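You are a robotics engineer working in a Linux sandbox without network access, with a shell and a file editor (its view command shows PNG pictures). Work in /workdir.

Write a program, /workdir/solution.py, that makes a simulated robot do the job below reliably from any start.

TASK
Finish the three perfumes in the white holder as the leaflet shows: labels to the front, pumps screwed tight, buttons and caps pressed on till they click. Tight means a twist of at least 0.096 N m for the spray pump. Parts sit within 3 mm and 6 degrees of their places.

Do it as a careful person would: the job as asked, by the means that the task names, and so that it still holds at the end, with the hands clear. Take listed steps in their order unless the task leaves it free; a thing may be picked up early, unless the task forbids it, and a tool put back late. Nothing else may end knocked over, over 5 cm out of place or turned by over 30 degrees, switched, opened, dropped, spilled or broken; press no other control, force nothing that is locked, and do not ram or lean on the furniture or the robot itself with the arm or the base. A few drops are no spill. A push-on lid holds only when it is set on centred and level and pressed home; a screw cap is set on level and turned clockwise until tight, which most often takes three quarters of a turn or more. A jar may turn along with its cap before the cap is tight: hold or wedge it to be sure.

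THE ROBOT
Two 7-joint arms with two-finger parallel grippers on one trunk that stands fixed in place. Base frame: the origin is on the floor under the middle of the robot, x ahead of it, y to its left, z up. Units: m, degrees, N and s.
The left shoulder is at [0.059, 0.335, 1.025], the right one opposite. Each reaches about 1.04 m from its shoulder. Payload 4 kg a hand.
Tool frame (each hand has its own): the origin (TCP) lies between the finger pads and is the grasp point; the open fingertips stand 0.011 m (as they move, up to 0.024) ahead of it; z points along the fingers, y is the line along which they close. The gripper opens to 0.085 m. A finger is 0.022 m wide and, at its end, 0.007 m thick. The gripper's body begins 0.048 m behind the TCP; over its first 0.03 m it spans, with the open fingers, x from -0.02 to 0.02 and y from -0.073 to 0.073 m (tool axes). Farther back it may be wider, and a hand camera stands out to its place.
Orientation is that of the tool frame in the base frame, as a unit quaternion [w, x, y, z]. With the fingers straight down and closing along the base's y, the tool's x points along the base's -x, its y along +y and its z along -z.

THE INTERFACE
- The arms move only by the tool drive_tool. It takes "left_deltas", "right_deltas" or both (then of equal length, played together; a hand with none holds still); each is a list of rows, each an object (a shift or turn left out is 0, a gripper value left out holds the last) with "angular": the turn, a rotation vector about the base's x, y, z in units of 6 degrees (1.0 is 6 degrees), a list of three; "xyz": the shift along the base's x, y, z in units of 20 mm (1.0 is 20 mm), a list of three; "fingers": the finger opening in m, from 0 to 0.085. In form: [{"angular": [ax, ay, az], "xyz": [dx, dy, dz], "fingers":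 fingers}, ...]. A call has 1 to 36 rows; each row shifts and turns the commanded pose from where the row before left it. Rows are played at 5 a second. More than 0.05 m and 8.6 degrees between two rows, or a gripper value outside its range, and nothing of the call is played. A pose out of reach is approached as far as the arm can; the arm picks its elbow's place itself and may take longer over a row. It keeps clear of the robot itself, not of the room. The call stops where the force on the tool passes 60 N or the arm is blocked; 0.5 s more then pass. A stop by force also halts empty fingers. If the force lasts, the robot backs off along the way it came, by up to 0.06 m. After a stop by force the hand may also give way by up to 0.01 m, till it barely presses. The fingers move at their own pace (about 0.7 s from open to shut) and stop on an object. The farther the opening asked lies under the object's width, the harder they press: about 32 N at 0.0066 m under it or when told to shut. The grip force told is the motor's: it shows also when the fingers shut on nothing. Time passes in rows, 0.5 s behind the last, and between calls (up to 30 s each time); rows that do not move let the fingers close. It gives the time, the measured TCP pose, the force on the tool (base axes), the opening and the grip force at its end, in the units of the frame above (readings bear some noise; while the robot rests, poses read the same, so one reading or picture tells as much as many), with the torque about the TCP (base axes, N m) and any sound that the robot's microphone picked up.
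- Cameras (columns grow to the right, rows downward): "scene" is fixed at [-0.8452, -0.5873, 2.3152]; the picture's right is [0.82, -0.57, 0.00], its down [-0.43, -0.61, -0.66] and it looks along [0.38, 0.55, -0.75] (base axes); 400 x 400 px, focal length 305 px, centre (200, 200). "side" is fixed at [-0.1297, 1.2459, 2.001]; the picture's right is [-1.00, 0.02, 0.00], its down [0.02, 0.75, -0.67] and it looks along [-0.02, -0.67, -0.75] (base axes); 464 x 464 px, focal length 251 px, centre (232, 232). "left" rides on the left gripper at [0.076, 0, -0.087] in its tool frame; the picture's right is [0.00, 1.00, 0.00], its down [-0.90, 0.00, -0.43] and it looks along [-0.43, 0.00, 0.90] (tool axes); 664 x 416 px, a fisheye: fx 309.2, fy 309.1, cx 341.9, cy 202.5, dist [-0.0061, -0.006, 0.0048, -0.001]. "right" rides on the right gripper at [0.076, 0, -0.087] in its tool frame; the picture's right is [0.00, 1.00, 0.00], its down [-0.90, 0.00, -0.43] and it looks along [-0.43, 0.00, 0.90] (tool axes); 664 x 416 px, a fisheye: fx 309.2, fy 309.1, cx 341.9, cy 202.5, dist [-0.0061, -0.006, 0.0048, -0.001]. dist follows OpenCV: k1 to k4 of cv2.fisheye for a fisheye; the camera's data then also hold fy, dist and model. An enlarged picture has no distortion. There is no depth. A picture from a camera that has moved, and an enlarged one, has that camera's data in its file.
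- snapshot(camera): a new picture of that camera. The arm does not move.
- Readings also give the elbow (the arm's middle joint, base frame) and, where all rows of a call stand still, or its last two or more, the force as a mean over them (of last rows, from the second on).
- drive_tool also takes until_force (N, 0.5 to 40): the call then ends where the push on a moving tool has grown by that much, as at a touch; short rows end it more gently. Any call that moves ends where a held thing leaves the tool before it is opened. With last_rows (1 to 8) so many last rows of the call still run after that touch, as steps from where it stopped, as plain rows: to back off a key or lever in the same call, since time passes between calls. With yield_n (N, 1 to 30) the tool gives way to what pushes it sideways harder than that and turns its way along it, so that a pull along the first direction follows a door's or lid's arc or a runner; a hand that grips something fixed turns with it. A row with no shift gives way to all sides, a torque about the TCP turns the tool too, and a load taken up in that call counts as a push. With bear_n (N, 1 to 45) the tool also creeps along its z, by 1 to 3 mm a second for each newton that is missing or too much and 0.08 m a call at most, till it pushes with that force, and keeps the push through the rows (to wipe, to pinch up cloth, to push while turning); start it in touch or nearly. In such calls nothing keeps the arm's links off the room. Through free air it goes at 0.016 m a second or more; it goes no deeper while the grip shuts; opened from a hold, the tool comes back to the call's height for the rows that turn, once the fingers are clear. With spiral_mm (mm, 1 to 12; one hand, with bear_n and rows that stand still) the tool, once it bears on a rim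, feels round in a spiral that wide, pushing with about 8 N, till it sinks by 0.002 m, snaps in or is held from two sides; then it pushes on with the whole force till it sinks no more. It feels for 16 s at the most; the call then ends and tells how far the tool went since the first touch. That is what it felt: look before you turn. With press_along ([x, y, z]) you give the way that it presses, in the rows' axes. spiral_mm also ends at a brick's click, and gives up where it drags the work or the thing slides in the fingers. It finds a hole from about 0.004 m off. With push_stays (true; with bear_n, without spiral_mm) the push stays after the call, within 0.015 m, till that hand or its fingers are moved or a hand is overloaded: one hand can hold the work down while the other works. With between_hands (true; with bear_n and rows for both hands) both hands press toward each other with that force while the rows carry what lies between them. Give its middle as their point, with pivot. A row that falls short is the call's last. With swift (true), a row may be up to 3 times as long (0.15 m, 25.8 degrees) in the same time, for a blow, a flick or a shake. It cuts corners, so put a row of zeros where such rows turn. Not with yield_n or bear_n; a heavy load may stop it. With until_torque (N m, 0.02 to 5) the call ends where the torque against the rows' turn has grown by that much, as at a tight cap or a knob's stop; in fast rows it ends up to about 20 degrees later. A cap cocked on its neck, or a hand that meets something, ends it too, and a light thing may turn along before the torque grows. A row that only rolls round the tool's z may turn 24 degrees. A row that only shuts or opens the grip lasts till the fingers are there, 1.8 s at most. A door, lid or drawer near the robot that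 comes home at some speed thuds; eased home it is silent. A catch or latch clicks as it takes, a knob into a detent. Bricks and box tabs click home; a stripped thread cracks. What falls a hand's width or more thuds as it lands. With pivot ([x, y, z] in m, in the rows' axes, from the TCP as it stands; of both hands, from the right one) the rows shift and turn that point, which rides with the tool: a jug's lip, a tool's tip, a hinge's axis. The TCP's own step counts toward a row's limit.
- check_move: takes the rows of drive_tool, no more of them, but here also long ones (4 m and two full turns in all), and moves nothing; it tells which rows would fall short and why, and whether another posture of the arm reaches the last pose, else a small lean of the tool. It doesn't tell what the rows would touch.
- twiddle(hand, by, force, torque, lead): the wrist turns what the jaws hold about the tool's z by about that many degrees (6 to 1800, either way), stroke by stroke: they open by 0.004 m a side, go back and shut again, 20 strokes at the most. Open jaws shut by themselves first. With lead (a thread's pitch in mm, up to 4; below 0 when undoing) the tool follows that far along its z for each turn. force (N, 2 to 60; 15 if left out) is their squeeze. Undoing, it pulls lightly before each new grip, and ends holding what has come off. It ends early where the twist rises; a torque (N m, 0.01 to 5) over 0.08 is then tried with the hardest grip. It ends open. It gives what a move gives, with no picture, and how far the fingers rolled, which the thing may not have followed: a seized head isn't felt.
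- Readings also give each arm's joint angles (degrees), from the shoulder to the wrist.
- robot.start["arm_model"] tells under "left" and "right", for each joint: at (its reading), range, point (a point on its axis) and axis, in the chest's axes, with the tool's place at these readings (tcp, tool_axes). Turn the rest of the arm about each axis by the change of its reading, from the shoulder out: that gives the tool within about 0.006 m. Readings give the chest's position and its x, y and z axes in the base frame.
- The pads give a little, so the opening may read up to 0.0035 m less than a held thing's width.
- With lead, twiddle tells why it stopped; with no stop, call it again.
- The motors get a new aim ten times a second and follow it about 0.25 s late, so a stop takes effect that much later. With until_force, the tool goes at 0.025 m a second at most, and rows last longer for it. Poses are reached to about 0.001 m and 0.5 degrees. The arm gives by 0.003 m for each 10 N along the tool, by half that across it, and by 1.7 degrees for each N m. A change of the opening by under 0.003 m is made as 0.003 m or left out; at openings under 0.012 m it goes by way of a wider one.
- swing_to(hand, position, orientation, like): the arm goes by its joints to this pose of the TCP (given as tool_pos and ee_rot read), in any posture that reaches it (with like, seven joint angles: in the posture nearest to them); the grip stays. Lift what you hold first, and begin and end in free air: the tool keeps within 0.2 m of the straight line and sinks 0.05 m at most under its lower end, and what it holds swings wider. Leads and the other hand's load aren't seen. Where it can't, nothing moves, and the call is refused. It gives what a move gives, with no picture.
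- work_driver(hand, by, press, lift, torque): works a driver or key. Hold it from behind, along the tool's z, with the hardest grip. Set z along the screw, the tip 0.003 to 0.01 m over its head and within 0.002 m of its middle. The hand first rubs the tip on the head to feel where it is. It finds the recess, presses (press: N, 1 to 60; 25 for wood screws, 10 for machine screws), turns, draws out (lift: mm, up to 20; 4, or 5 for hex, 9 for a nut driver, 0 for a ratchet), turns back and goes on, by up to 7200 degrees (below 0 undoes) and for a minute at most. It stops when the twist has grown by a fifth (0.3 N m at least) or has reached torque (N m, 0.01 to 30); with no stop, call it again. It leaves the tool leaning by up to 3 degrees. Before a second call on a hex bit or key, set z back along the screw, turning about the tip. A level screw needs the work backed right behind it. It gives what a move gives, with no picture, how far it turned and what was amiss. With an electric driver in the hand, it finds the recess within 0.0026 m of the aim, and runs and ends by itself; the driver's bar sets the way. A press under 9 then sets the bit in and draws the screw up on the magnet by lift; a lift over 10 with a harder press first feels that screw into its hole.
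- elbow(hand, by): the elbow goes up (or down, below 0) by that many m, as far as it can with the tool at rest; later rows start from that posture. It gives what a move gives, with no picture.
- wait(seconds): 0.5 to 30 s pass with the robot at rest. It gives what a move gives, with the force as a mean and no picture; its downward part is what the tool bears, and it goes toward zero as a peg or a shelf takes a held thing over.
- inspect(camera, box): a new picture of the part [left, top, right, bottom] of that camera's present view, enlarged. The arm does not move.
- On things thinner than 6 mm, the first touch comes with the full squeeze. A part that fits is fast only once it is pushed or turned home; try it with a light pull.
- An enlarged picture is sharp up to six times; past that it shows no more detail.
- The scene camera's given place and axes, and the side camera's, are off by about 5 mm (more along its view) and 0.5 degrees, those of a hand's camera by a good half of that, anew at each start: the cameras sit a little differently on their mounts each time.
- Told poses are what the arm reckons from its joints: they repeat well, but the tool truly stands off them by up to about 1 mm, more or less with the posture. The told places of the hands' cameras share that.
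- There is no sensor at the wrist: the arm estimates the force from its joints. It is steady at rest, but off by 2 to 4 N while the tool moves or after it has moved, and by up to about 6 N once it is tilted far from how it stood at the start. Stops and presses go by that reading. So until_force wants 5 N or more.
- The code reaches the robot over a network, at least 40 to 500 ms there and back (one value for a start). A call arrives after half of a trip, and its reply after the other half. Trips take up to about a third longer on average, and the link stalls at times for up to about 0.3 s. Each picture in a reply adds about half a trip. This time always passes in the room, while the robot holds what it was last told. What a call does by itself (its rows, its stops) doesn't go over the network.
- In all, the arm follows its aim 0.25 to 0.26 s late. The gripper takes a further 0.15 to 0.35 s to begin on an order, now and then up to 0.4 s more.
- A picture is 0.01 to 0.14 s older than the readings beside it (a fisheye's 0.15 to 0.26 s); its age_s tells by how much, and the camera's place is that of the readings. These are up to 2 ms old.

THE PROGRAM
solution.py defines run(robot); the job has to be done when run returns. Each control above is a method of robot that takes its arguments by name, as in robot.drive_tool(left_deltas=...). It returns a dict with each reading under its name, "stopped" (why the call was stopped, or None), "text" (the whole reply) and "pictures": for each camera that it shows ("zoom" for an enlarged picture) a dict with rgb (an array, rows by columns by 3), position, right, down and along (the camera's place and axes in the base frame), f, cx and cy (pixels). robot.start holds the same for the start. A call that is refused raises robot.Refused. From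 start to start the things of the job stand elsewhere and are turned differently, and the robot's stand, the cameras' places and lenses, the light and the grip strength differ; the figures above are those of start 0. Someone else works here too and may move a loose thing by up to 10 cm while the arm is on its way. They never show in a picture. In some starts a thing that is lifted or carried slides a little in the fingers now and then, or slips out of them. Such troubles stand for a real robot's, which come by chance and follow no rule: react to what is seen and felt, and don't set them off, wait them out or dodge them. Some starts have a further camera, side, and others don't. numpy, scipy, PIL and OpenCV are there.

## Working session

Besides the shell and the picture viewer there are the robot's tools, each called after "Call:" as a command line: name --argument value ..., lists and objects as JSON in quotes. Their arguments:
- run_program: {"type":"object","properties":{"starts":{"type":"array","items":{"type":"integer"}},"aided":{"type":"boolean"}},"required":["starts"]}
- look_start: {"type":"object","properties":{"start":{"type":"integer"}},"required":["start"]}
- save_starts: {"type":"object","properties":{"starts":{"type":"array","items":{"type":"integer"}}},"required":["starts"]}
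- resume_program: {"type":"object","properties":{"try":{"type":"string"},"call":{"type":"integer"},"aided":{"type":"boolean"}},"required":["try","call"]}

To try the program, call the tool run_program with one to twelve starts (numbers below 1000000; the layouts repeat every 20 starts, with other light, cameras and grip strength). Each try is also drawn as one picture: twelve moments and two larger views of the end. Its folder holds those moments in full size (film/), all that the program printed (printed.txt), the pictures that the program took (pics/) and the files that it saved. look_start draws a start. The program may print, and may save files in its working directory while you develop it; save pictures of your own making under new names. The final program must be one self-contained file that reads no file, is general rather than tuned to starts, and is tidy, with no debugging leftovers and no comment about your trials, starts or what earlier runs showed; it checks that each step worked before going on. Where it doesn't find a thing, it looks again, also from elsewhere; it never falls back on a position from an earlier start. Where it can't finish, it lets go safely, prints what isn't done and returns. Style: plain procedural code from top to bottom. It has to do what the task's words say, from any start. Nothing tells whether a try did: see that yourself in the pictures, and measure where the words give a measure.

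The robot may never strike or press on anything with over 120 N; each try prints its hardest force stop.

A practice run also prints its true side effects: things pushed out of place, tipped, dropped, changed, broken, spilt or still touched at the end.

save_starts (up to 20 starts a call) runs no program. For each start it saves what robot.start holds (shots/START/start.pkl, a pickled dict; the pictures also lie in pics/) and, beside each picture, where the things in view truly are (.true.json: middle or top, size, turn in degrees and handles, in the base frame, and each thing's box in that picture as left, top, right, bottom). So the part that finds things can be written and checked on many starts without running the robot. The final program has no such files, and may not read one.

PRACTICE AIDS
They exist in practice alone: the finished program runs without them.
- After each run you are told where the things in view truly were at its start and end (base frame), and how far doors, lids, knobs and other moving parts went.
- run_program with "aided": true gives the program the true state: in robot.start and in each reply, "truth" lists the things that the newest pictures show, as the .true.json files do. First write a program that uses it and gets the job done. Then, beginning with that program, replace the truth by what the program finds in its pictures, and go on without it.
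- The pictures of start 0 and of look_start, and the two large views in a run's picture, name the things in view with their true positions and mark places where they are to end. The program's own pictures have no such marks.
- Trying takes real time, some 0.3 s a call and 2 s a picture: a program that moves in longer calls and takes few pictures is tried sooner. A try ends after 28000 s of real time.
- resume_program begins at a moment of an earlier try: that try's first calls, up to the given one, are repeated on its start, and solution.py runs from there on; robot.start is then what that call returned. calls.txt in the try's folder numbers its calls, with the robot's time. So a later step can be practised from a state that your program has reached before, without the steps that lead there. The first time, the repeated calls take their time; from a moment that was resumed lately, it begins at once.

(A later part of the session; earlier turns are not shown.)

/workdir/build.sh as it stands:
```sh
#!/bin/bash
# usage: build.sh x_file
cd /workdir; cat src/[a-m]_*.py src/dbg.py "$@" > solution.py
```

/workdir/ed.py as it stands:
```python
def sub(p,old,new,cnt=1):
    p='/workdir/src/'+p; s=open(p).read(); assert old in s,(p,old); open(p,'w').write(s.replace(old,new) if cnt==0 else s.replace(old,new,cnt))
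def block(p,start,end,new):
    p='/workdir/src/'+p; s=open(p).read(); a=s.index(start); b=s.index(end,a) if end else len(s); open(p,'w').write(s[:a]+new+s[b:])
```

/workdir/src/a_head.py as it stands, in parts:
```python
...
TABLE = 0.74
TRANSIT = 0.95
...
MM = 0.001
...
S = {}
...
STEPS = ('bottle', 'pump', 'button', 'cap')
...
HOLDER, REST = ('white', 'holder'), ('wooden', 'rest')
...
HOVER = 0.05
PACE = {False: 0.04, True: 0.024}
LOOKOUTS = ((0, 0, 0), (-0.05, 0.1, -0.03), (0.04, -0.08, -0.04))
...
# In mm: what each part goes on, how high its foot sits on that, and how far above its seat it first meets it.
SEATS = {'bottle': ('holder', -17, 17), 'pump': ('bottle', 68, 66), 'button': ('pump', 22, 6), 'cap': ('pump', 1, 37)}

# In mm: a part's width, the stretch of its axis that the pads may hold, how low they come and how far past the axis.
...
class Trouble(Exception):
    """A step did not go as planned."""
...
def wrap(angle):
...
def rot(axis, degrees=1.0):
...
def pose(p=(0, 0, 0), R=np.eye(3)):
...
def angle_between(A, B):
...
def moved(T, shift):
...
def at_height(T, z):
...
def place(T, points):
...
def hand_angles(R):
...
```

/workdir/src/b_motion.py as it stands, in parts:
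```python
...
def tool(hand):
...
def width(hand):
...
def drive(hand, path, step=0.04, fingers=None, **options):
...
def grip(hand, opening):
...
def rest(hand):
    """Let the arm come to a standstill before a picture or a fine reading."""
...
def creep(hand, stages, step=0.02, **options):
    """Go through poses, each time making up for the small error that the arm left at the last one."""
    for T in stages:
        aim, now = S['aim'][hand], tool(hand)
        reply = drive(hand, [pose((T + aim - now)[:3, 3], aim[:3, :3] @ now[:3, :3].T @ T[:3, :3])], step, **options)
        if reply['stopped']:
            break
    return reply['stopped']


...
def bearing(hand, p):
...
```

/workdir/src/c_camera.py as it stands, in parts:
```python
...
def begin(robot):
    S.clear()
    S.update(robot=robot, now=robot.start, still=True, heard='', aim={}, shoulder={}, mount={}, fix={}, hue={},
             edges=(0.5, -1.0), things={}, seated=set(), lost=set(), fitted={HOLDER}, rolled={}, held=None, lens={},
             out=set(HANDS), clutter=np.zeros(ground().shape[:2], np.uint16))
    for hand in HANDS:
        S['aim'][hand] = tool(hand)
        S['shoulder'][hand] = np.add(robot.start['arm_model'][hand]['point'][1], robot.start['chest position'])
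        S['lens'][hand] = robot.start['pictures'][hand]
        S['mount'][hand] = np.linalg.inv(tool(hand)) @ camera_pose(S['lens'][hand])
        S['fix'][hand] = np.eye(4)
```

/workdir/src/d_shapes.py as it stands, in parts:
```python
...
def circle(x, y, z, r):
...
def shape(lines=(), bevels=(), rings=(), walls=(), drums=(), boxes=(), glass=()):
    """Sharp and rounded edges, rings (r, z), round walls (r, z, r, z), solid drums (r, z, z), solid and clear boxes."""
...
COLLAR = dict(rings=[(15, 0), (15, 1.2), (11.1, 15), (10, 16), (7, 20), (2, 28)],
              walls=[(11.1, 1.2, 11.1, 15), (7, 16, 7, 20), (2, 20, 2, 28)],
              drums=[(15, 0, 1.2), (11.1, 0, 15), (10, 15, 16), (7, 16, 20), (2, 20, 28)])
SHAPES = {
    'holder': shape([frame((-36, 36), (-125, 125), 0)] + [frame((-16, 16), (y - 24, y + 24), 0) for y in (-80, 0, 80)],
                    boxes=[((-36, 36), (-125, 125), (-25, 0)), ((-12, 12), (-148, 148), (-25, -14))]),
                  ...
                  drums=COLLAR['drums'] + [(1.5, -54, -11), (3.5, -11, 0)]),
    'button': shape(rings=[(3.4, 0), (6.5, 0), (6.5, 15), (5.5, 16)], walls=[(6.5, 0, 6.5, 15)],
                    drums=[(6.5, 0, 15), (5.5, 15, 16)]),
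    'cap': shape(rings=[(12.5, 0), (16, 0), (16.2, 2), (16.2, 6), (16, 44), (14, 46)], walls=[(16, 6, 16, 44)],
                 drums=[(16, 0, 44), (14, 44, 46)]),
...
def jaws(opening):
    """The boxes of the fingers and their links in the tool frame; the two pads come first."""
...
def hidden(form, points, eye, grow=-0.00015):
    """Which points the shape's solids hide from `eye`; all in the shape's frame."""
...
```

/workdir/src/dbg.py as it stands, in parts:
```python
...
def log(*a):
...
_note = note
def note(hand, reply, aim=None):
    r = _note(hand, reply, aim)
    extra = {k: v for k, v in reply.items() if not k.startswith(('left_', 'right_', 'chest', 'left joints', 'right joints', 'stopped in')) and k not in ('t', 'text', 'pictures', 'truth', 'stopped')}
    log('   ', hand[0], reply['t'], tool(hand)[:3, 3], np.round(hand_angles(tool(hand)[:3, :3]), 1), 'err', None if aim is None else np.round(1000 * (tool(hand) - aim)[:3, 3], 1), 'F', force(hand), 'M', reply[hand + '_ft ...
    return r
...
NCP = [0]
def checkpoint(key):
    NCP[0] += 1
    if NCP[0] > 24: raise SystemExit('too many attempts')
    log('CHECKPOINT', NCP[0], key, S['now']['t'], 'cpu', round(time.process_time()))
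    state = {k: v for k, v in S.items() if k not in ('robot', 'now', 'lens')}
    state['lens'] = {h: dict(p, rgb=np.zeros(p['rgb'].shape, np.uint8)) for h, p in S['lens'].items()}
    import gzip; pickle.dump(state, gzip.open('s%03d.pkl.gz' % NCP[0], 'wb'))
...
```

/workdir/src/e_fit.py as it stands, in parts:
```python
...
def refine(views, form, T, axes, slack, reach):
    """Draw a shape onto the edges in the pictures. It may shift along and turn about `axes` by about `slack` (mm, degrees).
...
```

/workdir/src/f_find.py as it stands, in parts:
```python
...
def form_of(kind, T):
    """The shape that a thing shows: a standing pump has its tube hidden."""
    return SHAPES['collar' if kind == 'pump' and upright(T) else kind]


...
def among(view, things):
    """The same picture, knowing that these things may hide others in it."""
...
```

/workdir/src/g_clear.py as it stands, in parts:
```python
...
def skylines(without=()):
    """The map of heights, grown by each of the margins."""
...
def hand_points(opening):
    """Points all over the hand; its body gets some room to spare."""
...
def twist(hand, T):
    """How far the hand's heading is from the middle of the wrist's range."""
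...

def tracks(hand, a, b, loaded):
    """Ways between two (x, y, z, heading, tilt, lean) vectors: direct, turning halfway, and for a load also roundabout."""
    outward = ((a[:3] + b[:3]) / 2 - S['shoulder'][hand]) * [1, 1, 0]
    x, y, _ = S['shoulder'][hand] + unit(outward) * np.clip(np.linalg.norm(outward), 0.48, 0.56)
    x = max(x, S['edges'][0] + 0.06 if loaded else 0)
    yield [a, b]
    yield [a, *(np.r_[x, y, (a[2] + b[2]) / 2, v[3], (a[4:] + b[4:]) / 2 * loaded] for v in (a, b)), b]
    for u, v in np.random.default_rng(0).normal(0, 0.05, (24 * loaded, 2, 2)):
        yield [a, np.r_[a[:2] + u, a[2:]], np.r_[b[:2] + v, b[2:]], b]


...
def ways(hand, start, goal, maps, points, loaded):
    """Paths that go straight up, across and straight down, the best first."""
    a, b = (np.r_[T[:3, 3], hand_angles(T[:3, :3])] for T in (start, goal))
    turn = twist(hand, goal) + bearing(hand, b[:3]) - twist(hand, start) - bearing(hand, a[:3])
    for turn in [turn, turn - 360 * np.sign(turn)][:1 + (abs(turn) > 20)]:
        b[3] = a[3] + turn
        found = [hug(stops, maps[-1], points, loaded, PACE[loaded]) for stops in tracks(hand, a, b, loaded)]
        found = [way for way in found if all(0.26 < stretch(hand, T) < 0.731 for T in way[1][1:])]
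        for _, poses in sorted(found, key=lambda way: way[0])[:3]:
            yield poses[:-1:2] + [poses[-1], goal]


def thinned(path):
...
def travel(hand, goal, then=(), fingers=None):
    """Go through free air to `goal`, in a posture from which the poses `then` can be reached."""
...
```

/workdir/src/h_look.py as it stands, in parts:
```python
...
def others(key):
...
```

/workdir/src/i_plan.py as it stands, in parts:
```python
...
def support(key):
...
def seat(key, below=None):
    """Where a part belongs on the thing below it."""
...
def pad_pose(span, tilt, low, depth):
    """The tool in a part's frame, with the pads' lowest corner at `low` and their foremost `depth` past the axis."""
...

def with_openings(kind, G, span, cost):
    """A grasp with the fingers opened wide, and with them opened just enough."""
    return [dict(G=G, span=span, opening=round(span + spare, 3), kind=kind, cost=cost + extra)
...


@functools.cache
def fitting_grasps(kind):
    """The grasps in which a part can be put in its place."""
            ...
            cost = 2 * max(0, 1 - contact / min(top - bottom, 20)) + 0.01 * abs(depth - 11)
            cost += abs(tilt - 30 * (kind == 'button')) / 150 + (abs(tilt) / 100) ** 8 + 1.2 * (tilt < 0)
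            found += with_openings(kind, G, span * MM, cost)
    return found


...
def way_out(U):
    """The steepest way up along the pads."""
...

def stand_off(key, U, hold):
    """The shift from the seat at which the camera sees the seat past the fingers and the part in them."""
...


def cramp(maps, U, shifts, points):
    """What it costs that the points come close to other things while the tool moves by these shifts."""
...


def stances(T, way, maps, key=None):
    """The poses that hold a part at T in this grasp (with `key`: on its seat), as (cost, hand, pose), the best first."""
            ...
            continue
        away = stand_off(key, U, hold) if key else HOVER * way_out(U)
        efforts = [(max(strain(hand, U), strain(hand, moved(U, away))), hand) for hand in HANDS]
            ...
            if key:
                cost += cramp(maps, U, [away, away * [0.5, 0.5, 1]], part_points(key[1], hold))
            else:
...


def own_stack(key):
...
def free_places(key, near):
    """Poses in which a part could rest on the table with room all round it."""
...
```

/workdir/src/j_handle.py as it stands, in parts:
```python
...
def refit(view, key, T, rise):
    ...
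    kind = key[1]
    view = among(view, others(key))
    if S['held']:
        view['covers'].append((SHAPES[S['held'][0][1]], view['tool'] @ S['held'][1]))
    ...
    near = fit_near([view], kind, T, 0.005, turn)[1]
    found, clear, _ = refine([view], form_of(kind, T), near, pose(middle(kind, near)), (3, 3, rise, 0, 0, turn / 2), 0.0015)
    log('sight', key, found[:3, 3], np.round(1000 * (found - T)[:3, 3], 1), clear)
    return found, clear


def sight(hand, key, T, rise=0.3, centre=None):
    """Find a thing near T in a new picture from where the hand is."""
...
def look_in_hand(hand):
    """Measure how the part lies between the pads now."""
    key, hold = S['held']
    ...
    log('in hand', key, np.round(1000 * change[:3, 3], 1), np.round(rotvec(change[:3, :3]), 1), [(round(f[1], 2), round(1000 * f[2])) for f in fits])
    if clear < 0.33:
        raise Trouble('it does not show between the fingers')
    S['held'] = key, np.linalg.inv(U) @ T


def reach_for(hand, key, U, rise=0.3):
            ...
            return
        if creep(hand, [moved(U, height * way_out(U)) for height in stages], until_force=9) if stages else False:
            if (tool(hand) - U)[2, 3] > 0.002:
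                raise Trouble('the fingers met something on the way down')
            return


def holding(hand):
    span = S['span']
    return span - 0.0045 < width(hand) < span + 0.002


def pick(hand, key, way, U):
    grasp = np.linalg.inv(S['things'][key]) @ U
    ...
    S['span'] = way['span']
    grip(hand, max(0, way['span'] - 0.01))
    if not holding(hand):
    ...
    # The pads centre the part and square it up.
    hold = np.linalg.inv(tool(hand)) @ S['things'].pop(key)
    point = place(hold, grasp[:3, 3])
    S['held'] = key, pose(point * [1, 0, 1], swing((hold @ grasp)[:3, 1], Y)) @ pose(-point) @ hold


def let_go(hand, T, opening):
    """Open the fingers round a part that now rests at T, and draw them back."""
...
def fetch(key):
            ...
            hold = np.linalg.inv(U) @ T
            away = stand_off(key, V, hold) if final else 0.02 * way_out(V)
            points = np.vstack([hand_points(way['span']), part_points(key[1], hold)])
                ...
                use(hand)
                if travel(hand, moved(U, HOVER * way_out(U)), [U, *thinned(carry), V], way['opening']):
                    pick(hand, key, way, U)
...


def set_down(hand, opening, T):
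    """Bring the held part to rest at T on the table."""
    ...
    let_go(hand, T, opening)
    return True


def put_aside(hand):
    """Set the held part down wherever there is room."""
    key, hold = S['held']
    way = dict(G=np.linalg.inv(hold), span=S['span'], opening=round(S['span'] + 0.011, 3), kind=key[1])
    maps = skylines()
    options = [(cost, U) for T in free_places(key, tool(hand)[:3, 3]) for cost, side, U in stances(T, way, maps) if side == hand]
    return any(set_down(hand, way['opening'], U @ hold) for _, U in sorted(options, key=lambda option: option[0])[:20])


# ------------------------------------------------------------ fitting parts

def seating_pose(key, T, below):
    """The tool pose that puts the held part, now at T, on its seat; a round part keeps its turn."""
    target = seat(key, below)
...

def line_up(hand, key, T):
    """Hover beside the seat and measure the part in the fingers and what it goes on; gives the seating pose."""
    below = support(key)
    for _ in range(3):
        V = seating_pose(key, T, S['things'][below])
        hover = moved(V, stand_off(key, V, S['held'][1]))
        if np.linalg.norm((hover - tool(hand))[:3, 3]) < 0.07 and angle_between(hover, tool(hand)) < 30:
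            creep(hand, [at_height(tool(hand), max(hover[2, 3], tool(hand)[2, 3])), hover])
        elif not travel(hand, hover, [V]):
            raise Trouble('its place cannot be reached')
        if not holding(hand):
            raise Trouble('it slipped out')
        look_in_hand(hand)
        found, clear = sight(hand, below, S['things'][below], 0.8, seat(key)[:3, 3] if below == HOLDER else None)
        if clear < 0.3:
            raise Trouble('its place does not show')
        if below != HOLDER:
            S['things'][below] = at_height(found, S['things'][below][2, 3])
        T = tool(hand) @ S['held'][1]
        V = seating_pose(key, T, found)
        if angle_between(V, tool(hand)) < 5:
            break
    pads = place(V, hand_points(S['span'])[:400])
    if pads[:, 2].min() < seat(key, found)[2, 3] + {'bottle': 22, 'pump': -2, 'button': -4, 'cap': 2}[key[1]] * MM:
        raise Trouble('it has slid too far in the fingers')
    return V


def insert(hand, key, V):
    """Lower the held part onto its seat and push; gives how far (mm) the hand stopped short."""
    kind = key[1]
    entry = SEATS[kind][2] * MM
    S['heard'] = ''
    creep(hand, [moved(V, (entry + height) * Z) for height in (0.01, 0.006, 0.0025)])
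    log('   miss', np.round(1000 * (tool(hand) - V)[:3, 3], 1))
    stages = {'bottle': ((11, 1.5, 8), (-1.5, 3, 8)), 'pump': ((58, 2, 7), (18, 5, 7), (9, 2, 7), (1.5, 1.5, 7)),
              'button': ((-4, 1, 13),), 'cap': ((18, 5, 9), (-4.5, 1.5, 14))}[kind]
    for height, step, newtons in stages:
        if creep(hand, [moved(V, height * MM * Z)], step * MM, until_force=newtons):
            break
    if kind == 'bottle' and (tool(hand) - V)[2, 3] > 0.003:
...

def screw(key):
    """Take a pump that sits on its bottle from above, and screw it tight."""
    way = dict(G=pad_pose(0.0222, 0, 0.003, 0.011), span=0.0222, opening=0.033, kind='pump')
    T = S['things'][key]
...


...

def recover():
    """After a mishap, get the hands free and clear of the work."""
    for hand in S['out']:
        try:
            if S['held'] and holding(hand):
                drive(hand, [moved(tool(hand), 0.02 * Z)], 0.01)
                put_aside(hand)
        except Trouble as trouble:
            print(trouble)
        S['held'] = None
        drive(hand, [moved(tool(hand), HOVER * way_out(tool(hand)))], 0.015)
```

```bash
cd /workdir && python - <<'EOF'
from ed import *
sub('a_head.py',"PACE = {False: 0.04, True: 0.024}","PACE = {False: 0.045, True: 0.018}\nEYE = np.array([0.076, 0, -0.087])")
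sub('a_head.py',"'cap': ('pump', 1, 37)}\n","""'cap': ('button', -21, 37)}

# In mm: the radius of the ring round each seat that the camera should see, and its height over the seat.
AIMS = {'bottle': (17, 17), 'pump': (8, 8), 'button': (7, 0), 'cap': (11, 25)}
""")
sub('b_motion.py',"def note(","""def joints(hand):
    return np.array(S['now'][hand + '_joint angles'])


def note(""")
sub('d_shapes.py',"SHAPES = {\n","""BUTTON = dict(rings=[(3.4, 0), (6.5, 0), (6.5, 15), (5.5, 16)], walls=[(6.5, 0, 6.5, 15)], drums=[(6.5, 0, 15), (5.5, 15, 16)])
SHAPES = {
""")
block('d_shapes.py',"    'button': shape(rings","    'cap': shape(","""    'button': shape(**BUTTON),
    'head': shape(**{name: BUTTON[name] + list(np.subtract(COLLAR[name][:-1], drop))
                     for name, drop in (('rings', (0, 22)), ('walls', (0, 22, 0, 22)), ('drums', (0, 22, 22)))}),
""")
sub('f_find.py','''a standing pump has its tube hidden."""
''','''a standing pump has its tube hidden, and a fitted button is one with its pump."""
    if kind == 'button' and T[2, 3] > TABLE + 0.09:
        return SHAPES['head']
''')
# posture
sub('g_clear.py',"    turn = twist(hand, goal) + bearing(hand, b[:3]) - twist(hand, start) - bearing(hand, a[:3])\n",
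"""    wound = twist(hand, start)
    if start is S['aim'][hand] and not awkward(hand):
        roll = -joints(hand)[6] * np.sign(S['shoulder'][hand][1])
        wound = roll + wrap(wound - roll)
    turn = twist(hand, goal) + bearing(hand, b[:3]) - wound - bearing(hand, a[:3])
""")
sub('g_clear.py',"def tracks(",'''def awkward(hand):
    return abs(joints(hand)[4]) > 75 or joints(hand)[5] < 10


def straighten(hand):
    """Bring an empty arm whose wrist has wound itself up back into its plain posture, high over the table."""
    for by in (0.15, -0.15, 0):
        drive(hand, [at_height(tool(hand), max(tool(hand)[2, 3], 1.03))])
        S['aim'][hand] = tool(hand)
        if tool(hand)[2, 3] > 0.98 or not by:
            break
        note(hand, S['robot'].elbow(hand=hand, by=by))
    start = S['robot'].start
    note(hand, S['robot'].swing_to(hand=hand, position=[0.5, 0.8 * S['shoulder'][hand][1], 1.06], orientation=[0, 1, 0, 0],
                                   like=[*S['posture'][hand][:6], 0]))


def tracks(''')
sub('g_clear.py',"    start = S['robot'].start\n","")
sub('c_camera.py',"lens={},","lens={}, posture={},")
sub('c_camera.py',"        S['aim'][hand] = tool(hand)\n","        S['aim'][hand], S['posture'][hand] = tool(hand), joints(hand).tolist()\n")
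sub('g_clear.py','''            return True
    return False


def park''','''            return True
    if loaded or not awkward(hand):
        return False
    straighten(hand)
    return not awkward(hand) and travel(hand, goal, then, fingers)


def park''')
# planner
block('i_plan.py','def with_openings(','@functools.cache','''def with_openings(kind, G, span, cost, **more):
    """A grasp with the fingers opened wide, and with them opened just enough."""
    return [dict(G=G, span=span, opening=round(span + spare, 3), kind=kind, cost=cost + extra, **more)
            for spare, extra in ((0.011, 0), (0.006, 0.7))]


def stand_off(kind, U, hold, span):
    """The least shift from the seat at which the camera sees the seat past the fingers and the part in them."""
    ahead = rot(Z, hand_angles(U[:3, :3])[0]) @ X
    offsets = np.array(list(itertools.product(range(-30, 61, 5), (0, 12, 24))))
    shifts = ((offsets[:, 1:] + SEATS[kind][2] + 10) * Z - offsets[:, :1] * ahead) * MM
    ring = (U @ hold)[:3, 3] + circle(0, 0, *AIMS[kind][::-1])[1:] * MM
    points = place(np.linalg.inv(U), (ring - shifts[:, None]).reshape(-1, 3))
    angles = np.degrees(np.arctan2(*(points - EYE).T[::2]))
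    seen = (-58 < angles) & (angles < 5) & ~hidden(shape(boxes=jaws(span)), points, EYE, 0.0005)
    seen &= ~hidden(SHAPES[kind], *(place(np.linalg.inv(hold), p) for p in (points, EYE)), 0.001)
    return shifts[(np.minimum(seen.reshape(len(shifts), -1).mean(1), 0.9) - np.linalg.norm(offsets, axis=1) / 200).argmax()]


''')
block('i_plan.py','def stand_off(key','def cramp(','')
block('i_plan.py',"            cost += abs(tilt - 30","    return found","""            trouble = abs(tilt - 30 * (kind == 'button')) / 150 + (abs(tilt) / 100) ** 8 + 2.5 * (tilt < 0)
            away = stand_off(kind, G, np.linalg.inv(G), span * MM) @ G[:3, :3]
            found += with_openings(kind, G, span * MM, cost, trouble=trouble, away=away)
""")
sub('i_plan.py',"away = stand_off(key, U, hold) if key else","away = U[:3, :3] @ way['away'] if key else")
sub('i_plan.py',"                cost += cramp(maps, U, [away, away","                cost += way['trouble'] + cramp(maps, U, [away, away")
# handling
sub('j_handle.py',"    view = among(view, others(key))\n    if S['held']:","    view = among(view, {other: T for other, T in S['things'].items() if other not in own_stack(key)})\n    if S['held']:")
sub('j_handle.py',"found, clear, _ = refine([view], form_of(kind, T), near","found, clear, evidence = refine([view], form_of(kind, T), near")
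sub('j_handle.py',"1), clear)\n    return found, clear\n","1), clear, round(evidence * 1000))\n    return found, clear * (evidence > 0.006)\n")
sub('j_handle.py','''"""Measure how the part lies between the pads now."""''','''"""Measure how the part lies between the pads now; tells whether it shows there."""''')
sub('j_handle.py','''    if clear < 0.33:
        raise Trouble('it does not show between the fingers')
    S['held'] = key, np.linalg.inv(U) @ T
''','''    if clear > 0.33:
        S['held'] = key, np.linalg.inv(U) @ T
    return clear > 0.33
''')
block('j_handle.py',"        if creep(hand, [moved(U, height * way_out(U))","def pick(","""        creep(hand, [moved(U, height * way_out(U)) for height in stages], until_force=9)
    if (tool(hand) - U)[2, 3] > 0.002:
        raise Trouble('the fingers met something on the way down')


def holding(hand):
    return S['span'] - 0.0025 < width(hand) < S['span'] + 0.002


""")
sub('b_motion.py','''left at the last one."""
    for T in stages:
        aim, now = S['aim'][hand], tool(hand)
        reply = drive(hand, [pose((T + aim - now)[:3, 3], aim[:3, :3] @ now[:3, :3].T @ T[:3, :3])], step, **options)
        if reply['stopped']:
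            break
    return reply['stopped']''','''left at the last one."""
    for T in stages:
        aim, now = S['aim'][hand], tool(hand)
        if drive(hand, [pose((T + aim - now)[:3, 3], aim[:3, :3] @ now[:3, :3].T @ T[:3, :3])], step, **options)['stopped']:
            return False
    return True''')
sub('j_handle.py',"grip(hand, max(0, way['span'] - 0.01))","grip(hand, max(0, way['span'] - 0.004))")
sub('j_handle.py',"    hold = np.linalg.inv(tool(hand)) @ S['things'].pop(key)\n","    S['origin'] = S['things'].pop(key)\n    hold = np.linalg.inv(tool(hand)) @ S['origin']\n")
sub('j_handle.py',"away = stand_off(key, V, hold) if final else","away = V[:3, :3] @ way['away'] if final else")
sub('j_handle.py',"[U, *thinned(carry), V]","[U, *thinned(carry), V, at_height(V, TRANSIT)]")
block('j_handle.py','def put_aside(','# ------------------------------------------------------------ fitting','''def put_aside(hand):
    """Set the held part down where it came from or wherever there is room; failing that, on what is right below it."""
    key, hold = S['held']
    way = dict(G=np.linalg.inv(hold), span=S['span'], opening=round(S['span'] + 0.011, 3), kind=key[1])
    maps = skylines()
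    places = free_places(key, tool(hand)[:3, 3]) + [S['origin']] * (S['origin'][2, 3] < TABLE + 0.05)
    options = [(cost, U) for T in places for cost, side, U in stances(T, way, maps) if side == hand]
    if not any(set_down(hand, way['opening'], U @ hold) for _, U in sorted(options, key=lambda option: option[0])[:40]):
        drive(hand, [at_height(tool(hand), TABLE)], 0.005, until_force=8)
        let_go(hand, tool(hand) @ hold, way['opening'])


''')
block('j_handle.py','def line_up(','def screw(','''def line_up(hand, key, T):
    """Hover beside the seat and measure the part in the fingers and what it goes on; gives the seating pose."""
    below = support(key)
    for _ in range(3):
        V = seating_pose(key, T, S['things'][below])
        hover = moved(V, stand_off(key[1], V, S['held'][1], S['span']))
        if np.linalg.norm((hover - tool(hand))[:3, 3]) < 0.07 and angle_between(hover, tool(hand)) < 30:
            creep(hand, [at_height(tool(hand), max(hover[2, 3], tool(hand)[2, 3])), hover])
        elif not travel(hand, hover, [V]):
            raise Trouble('its place cannot be reached')
        if holding(hand) and key[1] != 'pump':
            grip(hand, S['span'] - 0.01)
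        if not holding(hand) or not look_in_hand(hand):
            raise Trouble('it slipped out')
        known = S['things'][below]
        found, clear = sight(hand, below, known, 0.8, seat(key)[:3, 3] if below == HOLDER else None)
        if clear < 0.4 or np.linalg.norm((found - known)[:3, 3]) > (0.007 if below == HOLDER else 0.0045):
            found = known
        S['things'][below] = at_height(found, known[2, 3])
        T = tool(hand) @ S['held'][1]
        V = seating_pose(key, T, found)
        if angle_between(V, tool(hand)) < 5:
            break
    pads = place(V, hand_points(S['span'])[:400])
    if pads[:, 2].min() < seat(key, found)[2, 3] + {'bottle': 22, 'pump': -2, 'button': -4, 'cap': 2}[key[1]] * MM:
        raise Trouble('it has slid too far in the fingers')
    return V


def short_of(hand, V):
    return (tool(hand) - V)[2, 3] / MM


def insert(hand, kind, V):
    """Lower the held part onto its seat and push; tells whether it went home. A button or cap must click."""
    entry = SEATS[kind][2]
    S['heard'] = ''
    creep(hand, [moved(V, (entry + height) * MM * Z) for height in (10, 6, 2.5)])
    log('   miss', np.round(1000 * (tool(hand) - V)[:3, 3], 1))
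    # Each stage: the height to go to, the step (both in mm) and the force that ends it.
    stages = {'bottle': ((11, 1.5, 8), (-1.5, 3, 8)), 'pump': ((58, 2, 7), (18, 5, 7), (9, 2, 7), (1.5, 1.5, 7)),
              'button': ((-8, 1, 10),), 'cap': ((18, 5, 9), (-10, 1.5, 13))}[kind]
    all(creep(hand, [moved(V, height * MM * Z)], step * MM, until_force=newtons) for height, step, newtons in stages)
    if kind == 'bottle' and short_of(hand, V) > 6:
        rows = [{'xyz': [0, 0, 0]}] * 3
        note(hand, S['robot'].drive_tool(**{hand + '_deltas': rows}, bear_n=10, spiral_mm=4, press_along=[0, 0, -1]))
    if kind in ('bottle', 'pump'):
        log('insert', kind, np.round(1000 * (tool(hand) - V)[:3, 3], 1))
        return short_of(hand, V) < 6.5
    for _ in range(2):
        if 'snap' not in S['heard'] and -3 < short_of(hand, V) < 3.5:
            drive(hand, [moved(S['aim'][hand], -0.008 * Z)], 0.001, until_force=6)
    log('insert', kind, np.round(1000 * (tool(hand) - V)[:3, 3], 1), S['heard'])
    if 'snap' not in S['heard']:
        # It may still catch as the push eases; then it must not be lifted any farther.
        S['aim'][hand] = pressed = tool(hand)
        drive(hand, [moved(pressed, 0.006 * Z)], 0.002)
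        rest(hand)
        if 'snap' in S['heard']:
            drive(hand, [pressed], 0.002, until_force=6)
    return 'snap' in S['heard']


def put_in_place(hand, key, opening, T):
    """Seat the held part and let go of it. If it does not go in where it is seen, try round about."""
    kind = key[1]
    for x, y in ((0, 0), (0, 0), (1, 0), (-1, 0), (0, 1), (0, -1)):
        V = line_up(hand, key, T)
        T = V @ S['held'][1]
        aside = rot(Z, hand_angles(V[:3, :3])[0]) @ (x, y, 0) * (1.2 if kind == 'button' else 2) * MM
        home = insert(hand, kind, moved(V, aside))
        if not holding(hand):
            raise Trouble('it slipped out')
        if home:
            S['seated'].add(key)
            return let_go(hand, seat(key), opening)
        S['aim'][hand] = tool(hand)
        drive(hand, [moved(at_height(tool(hand), V[2, 3]), (SEATS[kind][2] + 10) * MM * Z)], 0.01)
    raise Trouble('it does not go into its place')


''')
sub('j_handle.py',"way = dict(G=pad_pose(0.0222, 0, 0.003, 0.011), span=0.0222, opening=0.033, kind='pump')","way = dict(G=pad_pose(0.0222, 0, 0.003, 0.011), span=0.0222, opening=0.033, kind='pump')")
block('j_handle.py','def recover(',None,'''def recover():
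    """After a mishap, get the hands free and clear of the work."""
    for hand in S['out']:
        while S['held'] and holding(hand):
            try:
                drive(hand, [moved(S['aim'][hand], 0.01 * Z)], 0.01)
                put_aside(hand)
            except Trouble as trouble:
                print(trouble)
        S['held'] = None
        drive(hand, [moved(S['aim'][hand], HOVER * way_out(tool(hand)))], 0.015)
''')
sub('dbg.py',"'w', width(hand),","'w', width(hand), 'J', ' '.join('%d' % j for j in joints(hand)), ';',")
sub('dbg.py',"if NCP[0] > 24:","if NCP[0] > 26 or S['now']['t'] > 1350:")
EOF
cat > t19.py <<'EOF'
from dev import *
import time
for kind in STEPS:
    t=time.time(); W=fitting_grasps(kind); print(kind,len(W),'%.1fs'%(time.time()-t))
    seen=set()
    for w in W:
        a=hand_angles(w['G'][:3,:3]); k=(round(a[1]),w['span'])
        if k not in seen and k[0] in (0,20,40,60,70,80,90,-40) and abs(a[0])<100:
            seen.add(k); print(k[0],round(w['span']*1000),(rot(Z,-a[0])@w['G'][:3,:3]@w['away']*1000).round()[::2],end='; ')
    print()
print(SHAPES['head']['rings']*1000)
EOF
python t19.py
```

```text
bottle 416 0.5s
0 46 [-15.  39.]; 20 46 [-25.  27.]; 40 46 [30. 27.]; 60 46 [25. 27.]; 70 46 [10. 51.]; 80 46 [ 5. 51.]; 90 46 [-15.  39.]; -40 46 [-0. 27.]; 0 30 [-25.  39.]; 20 30 [-35.  27.]; 40 30 [-55.  27.]; 60 30 [25. 51.]; 70 30 [10. 27.]; 80 30 [-0. 27.]; 90 30 [-5. 27.]; -40 30 [-10.  27.]; 
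pump 128 0.1s
0 22 [ 0. 76.]; 20 22 [-20.  76.]; 40 22 [30. 76.]; 60 22 [ 5. 76.]; 70 22 [-0. 76.]; 80 22 [ 0. 76.]; 90 22 [ 0. 76.]; -40 22 [ 0. 76.]; 
button 164 0.2s
0 13 [-10.  16.]; 20 13 [-15.  16.]; 40 13 [15. 16.]; 60 13 [10. 16.]; 70 13 [ 5. 16.]; 80 13 [ 5. 16.]; 90 13 [ 0. 16.]; -40 13 [ 0. 16.]; 
cap 156 0.2s
0 32 [-15.  59.]; 20 32 [-25.  59.]; 40 32 [30. 47.]; 60 32 [20. 59.]; 70 32 [15. 59.]; 80 32 [15. 47.]; 90 32 [10. 47.]; -40 32 [ 0. 47.]; 
[[  3.4   0. ]
 [  6.5   0. ]
 [  6.5  15. ]
 [  5.5  16. ]
 [ 15.  -22. ]
 [ 15.  -20.8]
 [ 11.1  -7. ]
 [ 10.   -6. ]
 [  7.   -2. ]]
```

```bash
cd /workdir && ./build.sh && wc -l src/*.py solution.py && python -c "import ast;ast.parse(open('solution.py').read())" && cat src/a_head.py src/b_motion.py
```

```text
   115 src/a_head.py
    92 src/b_motion.py
    57 src/c_camera.py
   141 src/d_shapes.py
    45 src/dbg.py
   120 src/e_fit.py
   239 src/f_find.py
   168 src/g_clear.py
   121 src/h_look.py
   162 src/i_plan.py
   297 src/j_handle.py
    45 src/k_job.py
    17 src/x_collect.py
    48 src/x_exp1.py
    19 src/x_exp2.py
    34 src/x_exp3.py
    11 src/x_exp4.py
    25 src/x_exp5.py
    16 src/x_exp6.py
     8 src/x_exp7.py
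    19 src/x_util.py
  1602 solution.py
  3401 total
import functools
import itertools

import cv2
import numpy as np
from scipy.ndimage import map_coordinates, maximum_filter1d
from scipy.spatial.transform import Rotation

HANDS = ('left', 'right')
X, Y, Z = np.eye(3)
TABLE = 0.74
TRANSIT = 0.95
WRIST = 0.3095
MAP = (0.3, -0.8), (1.1, 1.0)
MM = 0.001
FAINT = 0.3
S = {}

# The leaflet: the steps in their order, and for each perfume the place of its pocket along the holder.
STEPS = ('bottle', 'pump', 'button', 'cap')
POCKETS = {'pink': 0.08, 'green': 0.0, 'purple': -0.08}

# Tones against the table's (log brightness, red over green, green over blue). The pink perfume takes the
# gold pump and button, the green one the silver and the purple one the black.
METALS = {'pink': (-0.3, 0.08, 0.28), 'green': (-0.05, -0.06, -0.23), 'purple': (-1.0, -0.06, -0.25)}
PAINTS = {'holder': {'white': (-0.4, -0.5, 0.18)}, 'rest': {'wooden': (-0.12, 0.12, 0.0)},
          'cap': {'pink': (0.1, 0.33, -0.43), 'green': (-0.53, -0.62, 0.27), 'purple': (-0.39, 0.28, -0.93)},
          'bottle': {'pink': (-0.6, 0.35, -0.15), 'green': (-0.68, -0.19, 0.06), 'purple': (-0.73, 0.0, -0.36)},
          'pump': METALS, 'button': METALS}
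HOLDER, REST = ('white', 'holder'), ('wooden', 'rest')
SURE = {'holder': 0.85, 'rest': 0.65, 'cap': 0.65, 'bottle': 0.6, 'pump': 0.62, 'button': 0.5}
MARGINS = (1, 3, 5, 8)
CRAMP = {0: np.inf, 1: 2.5, 3: 1.0, 5: 0.4, 8: 0.0}
HOVER = 0.05
PACE = {False: 0.045, True: 0.018}
EYE = np.array([0.076, 0, -0.087])
LOOKOUTS = ((0, 0, 0), (-0.05, 0.1, -0.03), (0.04, -0.08, -0.04))
TILTS = (0, 20, 40, 60, 70, 80, 90, -20, -40, -60, -70, -80, -90)

# In mm: what each part goes on, how high its foot sits on that, and how far above its seat it first meets it.
SEATS = {'bottle': ('holder', -17, 17), 'pump': ('bottle', 68, 66), 'button': ('pump', 22, 6), 'cap': ('button', -21, 37)}

# In mm: the radius of the ring round each seat that the camera should see, and its height over the seat.
AIMS = {'bottle': (17, 17), 'pump': (8, 8), 'button': (7, 0), 'cap': (11, 25)}

# In mm: a part's width, the stretch of its axis that the pads may hold, how low they come and how far past the axis.
GRIPS = {'bottle': (46, (25, 64), (42, 30), (11, 17)), 'pump': (22.2, (2, 15), (3, 7.5), (4, 6.5, 11, 16)),
         'button': (13, (1, 15), (0, 2.5), (3.3, 4.7, 11, 15)), 'cap': (32, (8, 44), (9, 20), (5, 11, 14))}


class Trouble(Exception):
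    """A step did not go as planned."""


class Lost(Trouble):
    """A part cannot be found."""


# ---------------------------------------------------------------- geometry

def unit(v):
    return v / np.maximum(np.linalg.norm(v, axis=-1, keepdims=True), 1e-12)


def wrap(angle):
    return (angle + 180) % 360 - 180


def rot(axis, degrees=1.0):
    return Rotation.from_rotvec(np.radians(degrees) * np.asarray(axis, float)).as_matrix()


def rotvec(R):
    return np.degrees(Rotation.from_matrix(R).as_rotvec())


def swing(a, b):
    """The least turn that takes the direction a to b."""
    axis = np.cross(a, b)
    return rot(unit(axis), np.degrees(np.arctan2(np.linalg.norm(axis), a @ b)))


def pose(p=(0, 0, 0), R=np.eye(3)):
    T = np.eye(4)
    T[:3, :3], T[:3, 3] = R, p
    return T


def angle_between(A, B):
    return np.linalg.norm(rotvec(A[:3, :3] @ B[:3, :3].T))


def moved(T, shift):
    return pose(T[:3, 3] + shift, T[:3, :3])


def at_height(T, z):
    return moved(T, (z - T[2, 3]) * Z)


def place(T, points):
    return np.asarray(points) @ T[:3, :3].T + T[:3, 3]


def hand_turn(heading, tilt=0.0, lean=0.0):
    """Tool axes: the camera's side faces `heading`, the fingers tilt toward that side and lean across it."""
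    return rot(Z, heading) @ rot((lean, -tilt, 0)) @ np.diag([1.0, -1.0, -1.0])


def hand_angles(R):
    x, y, z, w = Rotation.from_matrix(R @ np.diag([1.0, -1.0, -1.0])).as_quat()
    heading = wrap(2 * np.degrees(np.arctan2(z, w)))
    lean, tilt, _ = rotvec(rot(Z, -heading) @ R @ np.diag([1.0, -1.0, -1.0]))
    return np.array([heading, -tilt, lean])


# ------------------------------------------------------------------ motion

def tool(hand):
    w, x, y, z = S['now'][hand + '_ee_rot']
    return pose(S['now'][hand + '_tool_pos'], Rotation.from_quat([x, y, z, w]).as_matrix())


def width(hand):
    return S['now'][hand + '_width']


def force(hand):
    return np.array(S['now'][hand + '_contact_force'])


def joints(hand):
    return np.array(S['now'][hand + '_joint angles'])


def note(hand, reply, aim=None):
    """Keep a reply's readings, and the pose from which the hand's next rows start."""
    S['now'], S['still'] = reply, False
    S['heard'] += str(reply.get('heard') or '')
    S['aim'][hand] = tool(hand) if aim is None or reply['stopped'] else aim
    return reply


def rows_through(start, path, step=np.inf, turn=np.inf):
    rows = []
    for T in path:
        shift, spin = T[:3, 3] - start[:3, 3], rotvec(T[:3, :3] @ start[:3, :3].T)
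        n = int(max(1, np.ceil(np.linalg.norm(shift) / step), np.ceil(np.linalg.norm(spin) / turn)))
        rows += [({'xyz': list(shift / n / 0.02), 'angular': list(spin / n / 6)},
                  pose(start[:3, 3] + shift * k / n, rot(spin * k / n) @ start[:3, :3])) for k in range(1, n + 1)]
        start = T
    return rows


def drive(hand, path, step=0.04, fingers=None, **options):
    rows = rows_through(S['aim'][hand], path, step, 8.0)
    for first in range(0, len(rows), 36):
        part = rows[first:first + 36]
        deltas = [row if fingers is None else dict(row, fingers=float(fingers)) for row, _ in part]
        reply = note(hand, S['robot'].drive_tool(**{hand + '_deltas': deltas}, **options), part[-1][1])
        if reply['stopped']:
            break
    return reply


def grip(hand, opening):
    reply = S['robot'].drive_tool(**{hand + '_deltas': [{'fingers': float(opening)}]})
    return note(hand, reply, S['aim'][hand])


def rest(hand):
    """Let the arm come to a standstill before a picture or a fine reading."""
    if not S['still']:
        note(hand, S['robot'].wait(seconds=0.7), S['aim'][hand])
        S['still'] = True
        if np.linalg.norm(S['aim'][hand][:3, 3] - tool(hand)[:3, 3]) > 0.003 and np.linalg.norm(force(hand)) < 6:
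            S['aim'][hand] = tool(hand)


def creep(hand, stages, step=0.02, **options):
    """Go through poses, each time making up for the small error that the arm left at the last one."""
    for T in stages:
        aim, now = S['aim'][hand], tool(hand)
        if drive(hand, [pose((T + aim - now)[:3, 3], aim[:3, :3] @ now[:3, :3].T @ T[:3, :3])], step, **options)['stopped']:
            return False
    return True


def stretch(hand, T):
    return np.linalg.norm(T[:3, 3] - WRIST * T[:3, 2] - S['shoulder'][hand])


def in_reach(hand, T):
    return 0.29 < stretch(hand, T) < 0.727


def bearing(hand, p):
    dx, dy = (np.asarray(p) - S['shoulder'][hand])[:2]
    return np.degrees(np.arctan2(dy, dx))


def feasible(hand, path):
    rows = [row for row, _ in rows_through(S['aim'][hand], path)]
    try:
        return 'fall short' not in S['robot'].check_move(**{hand + '_deltas': rows})['text']
    except S['robot'].Refused:
        return False
```

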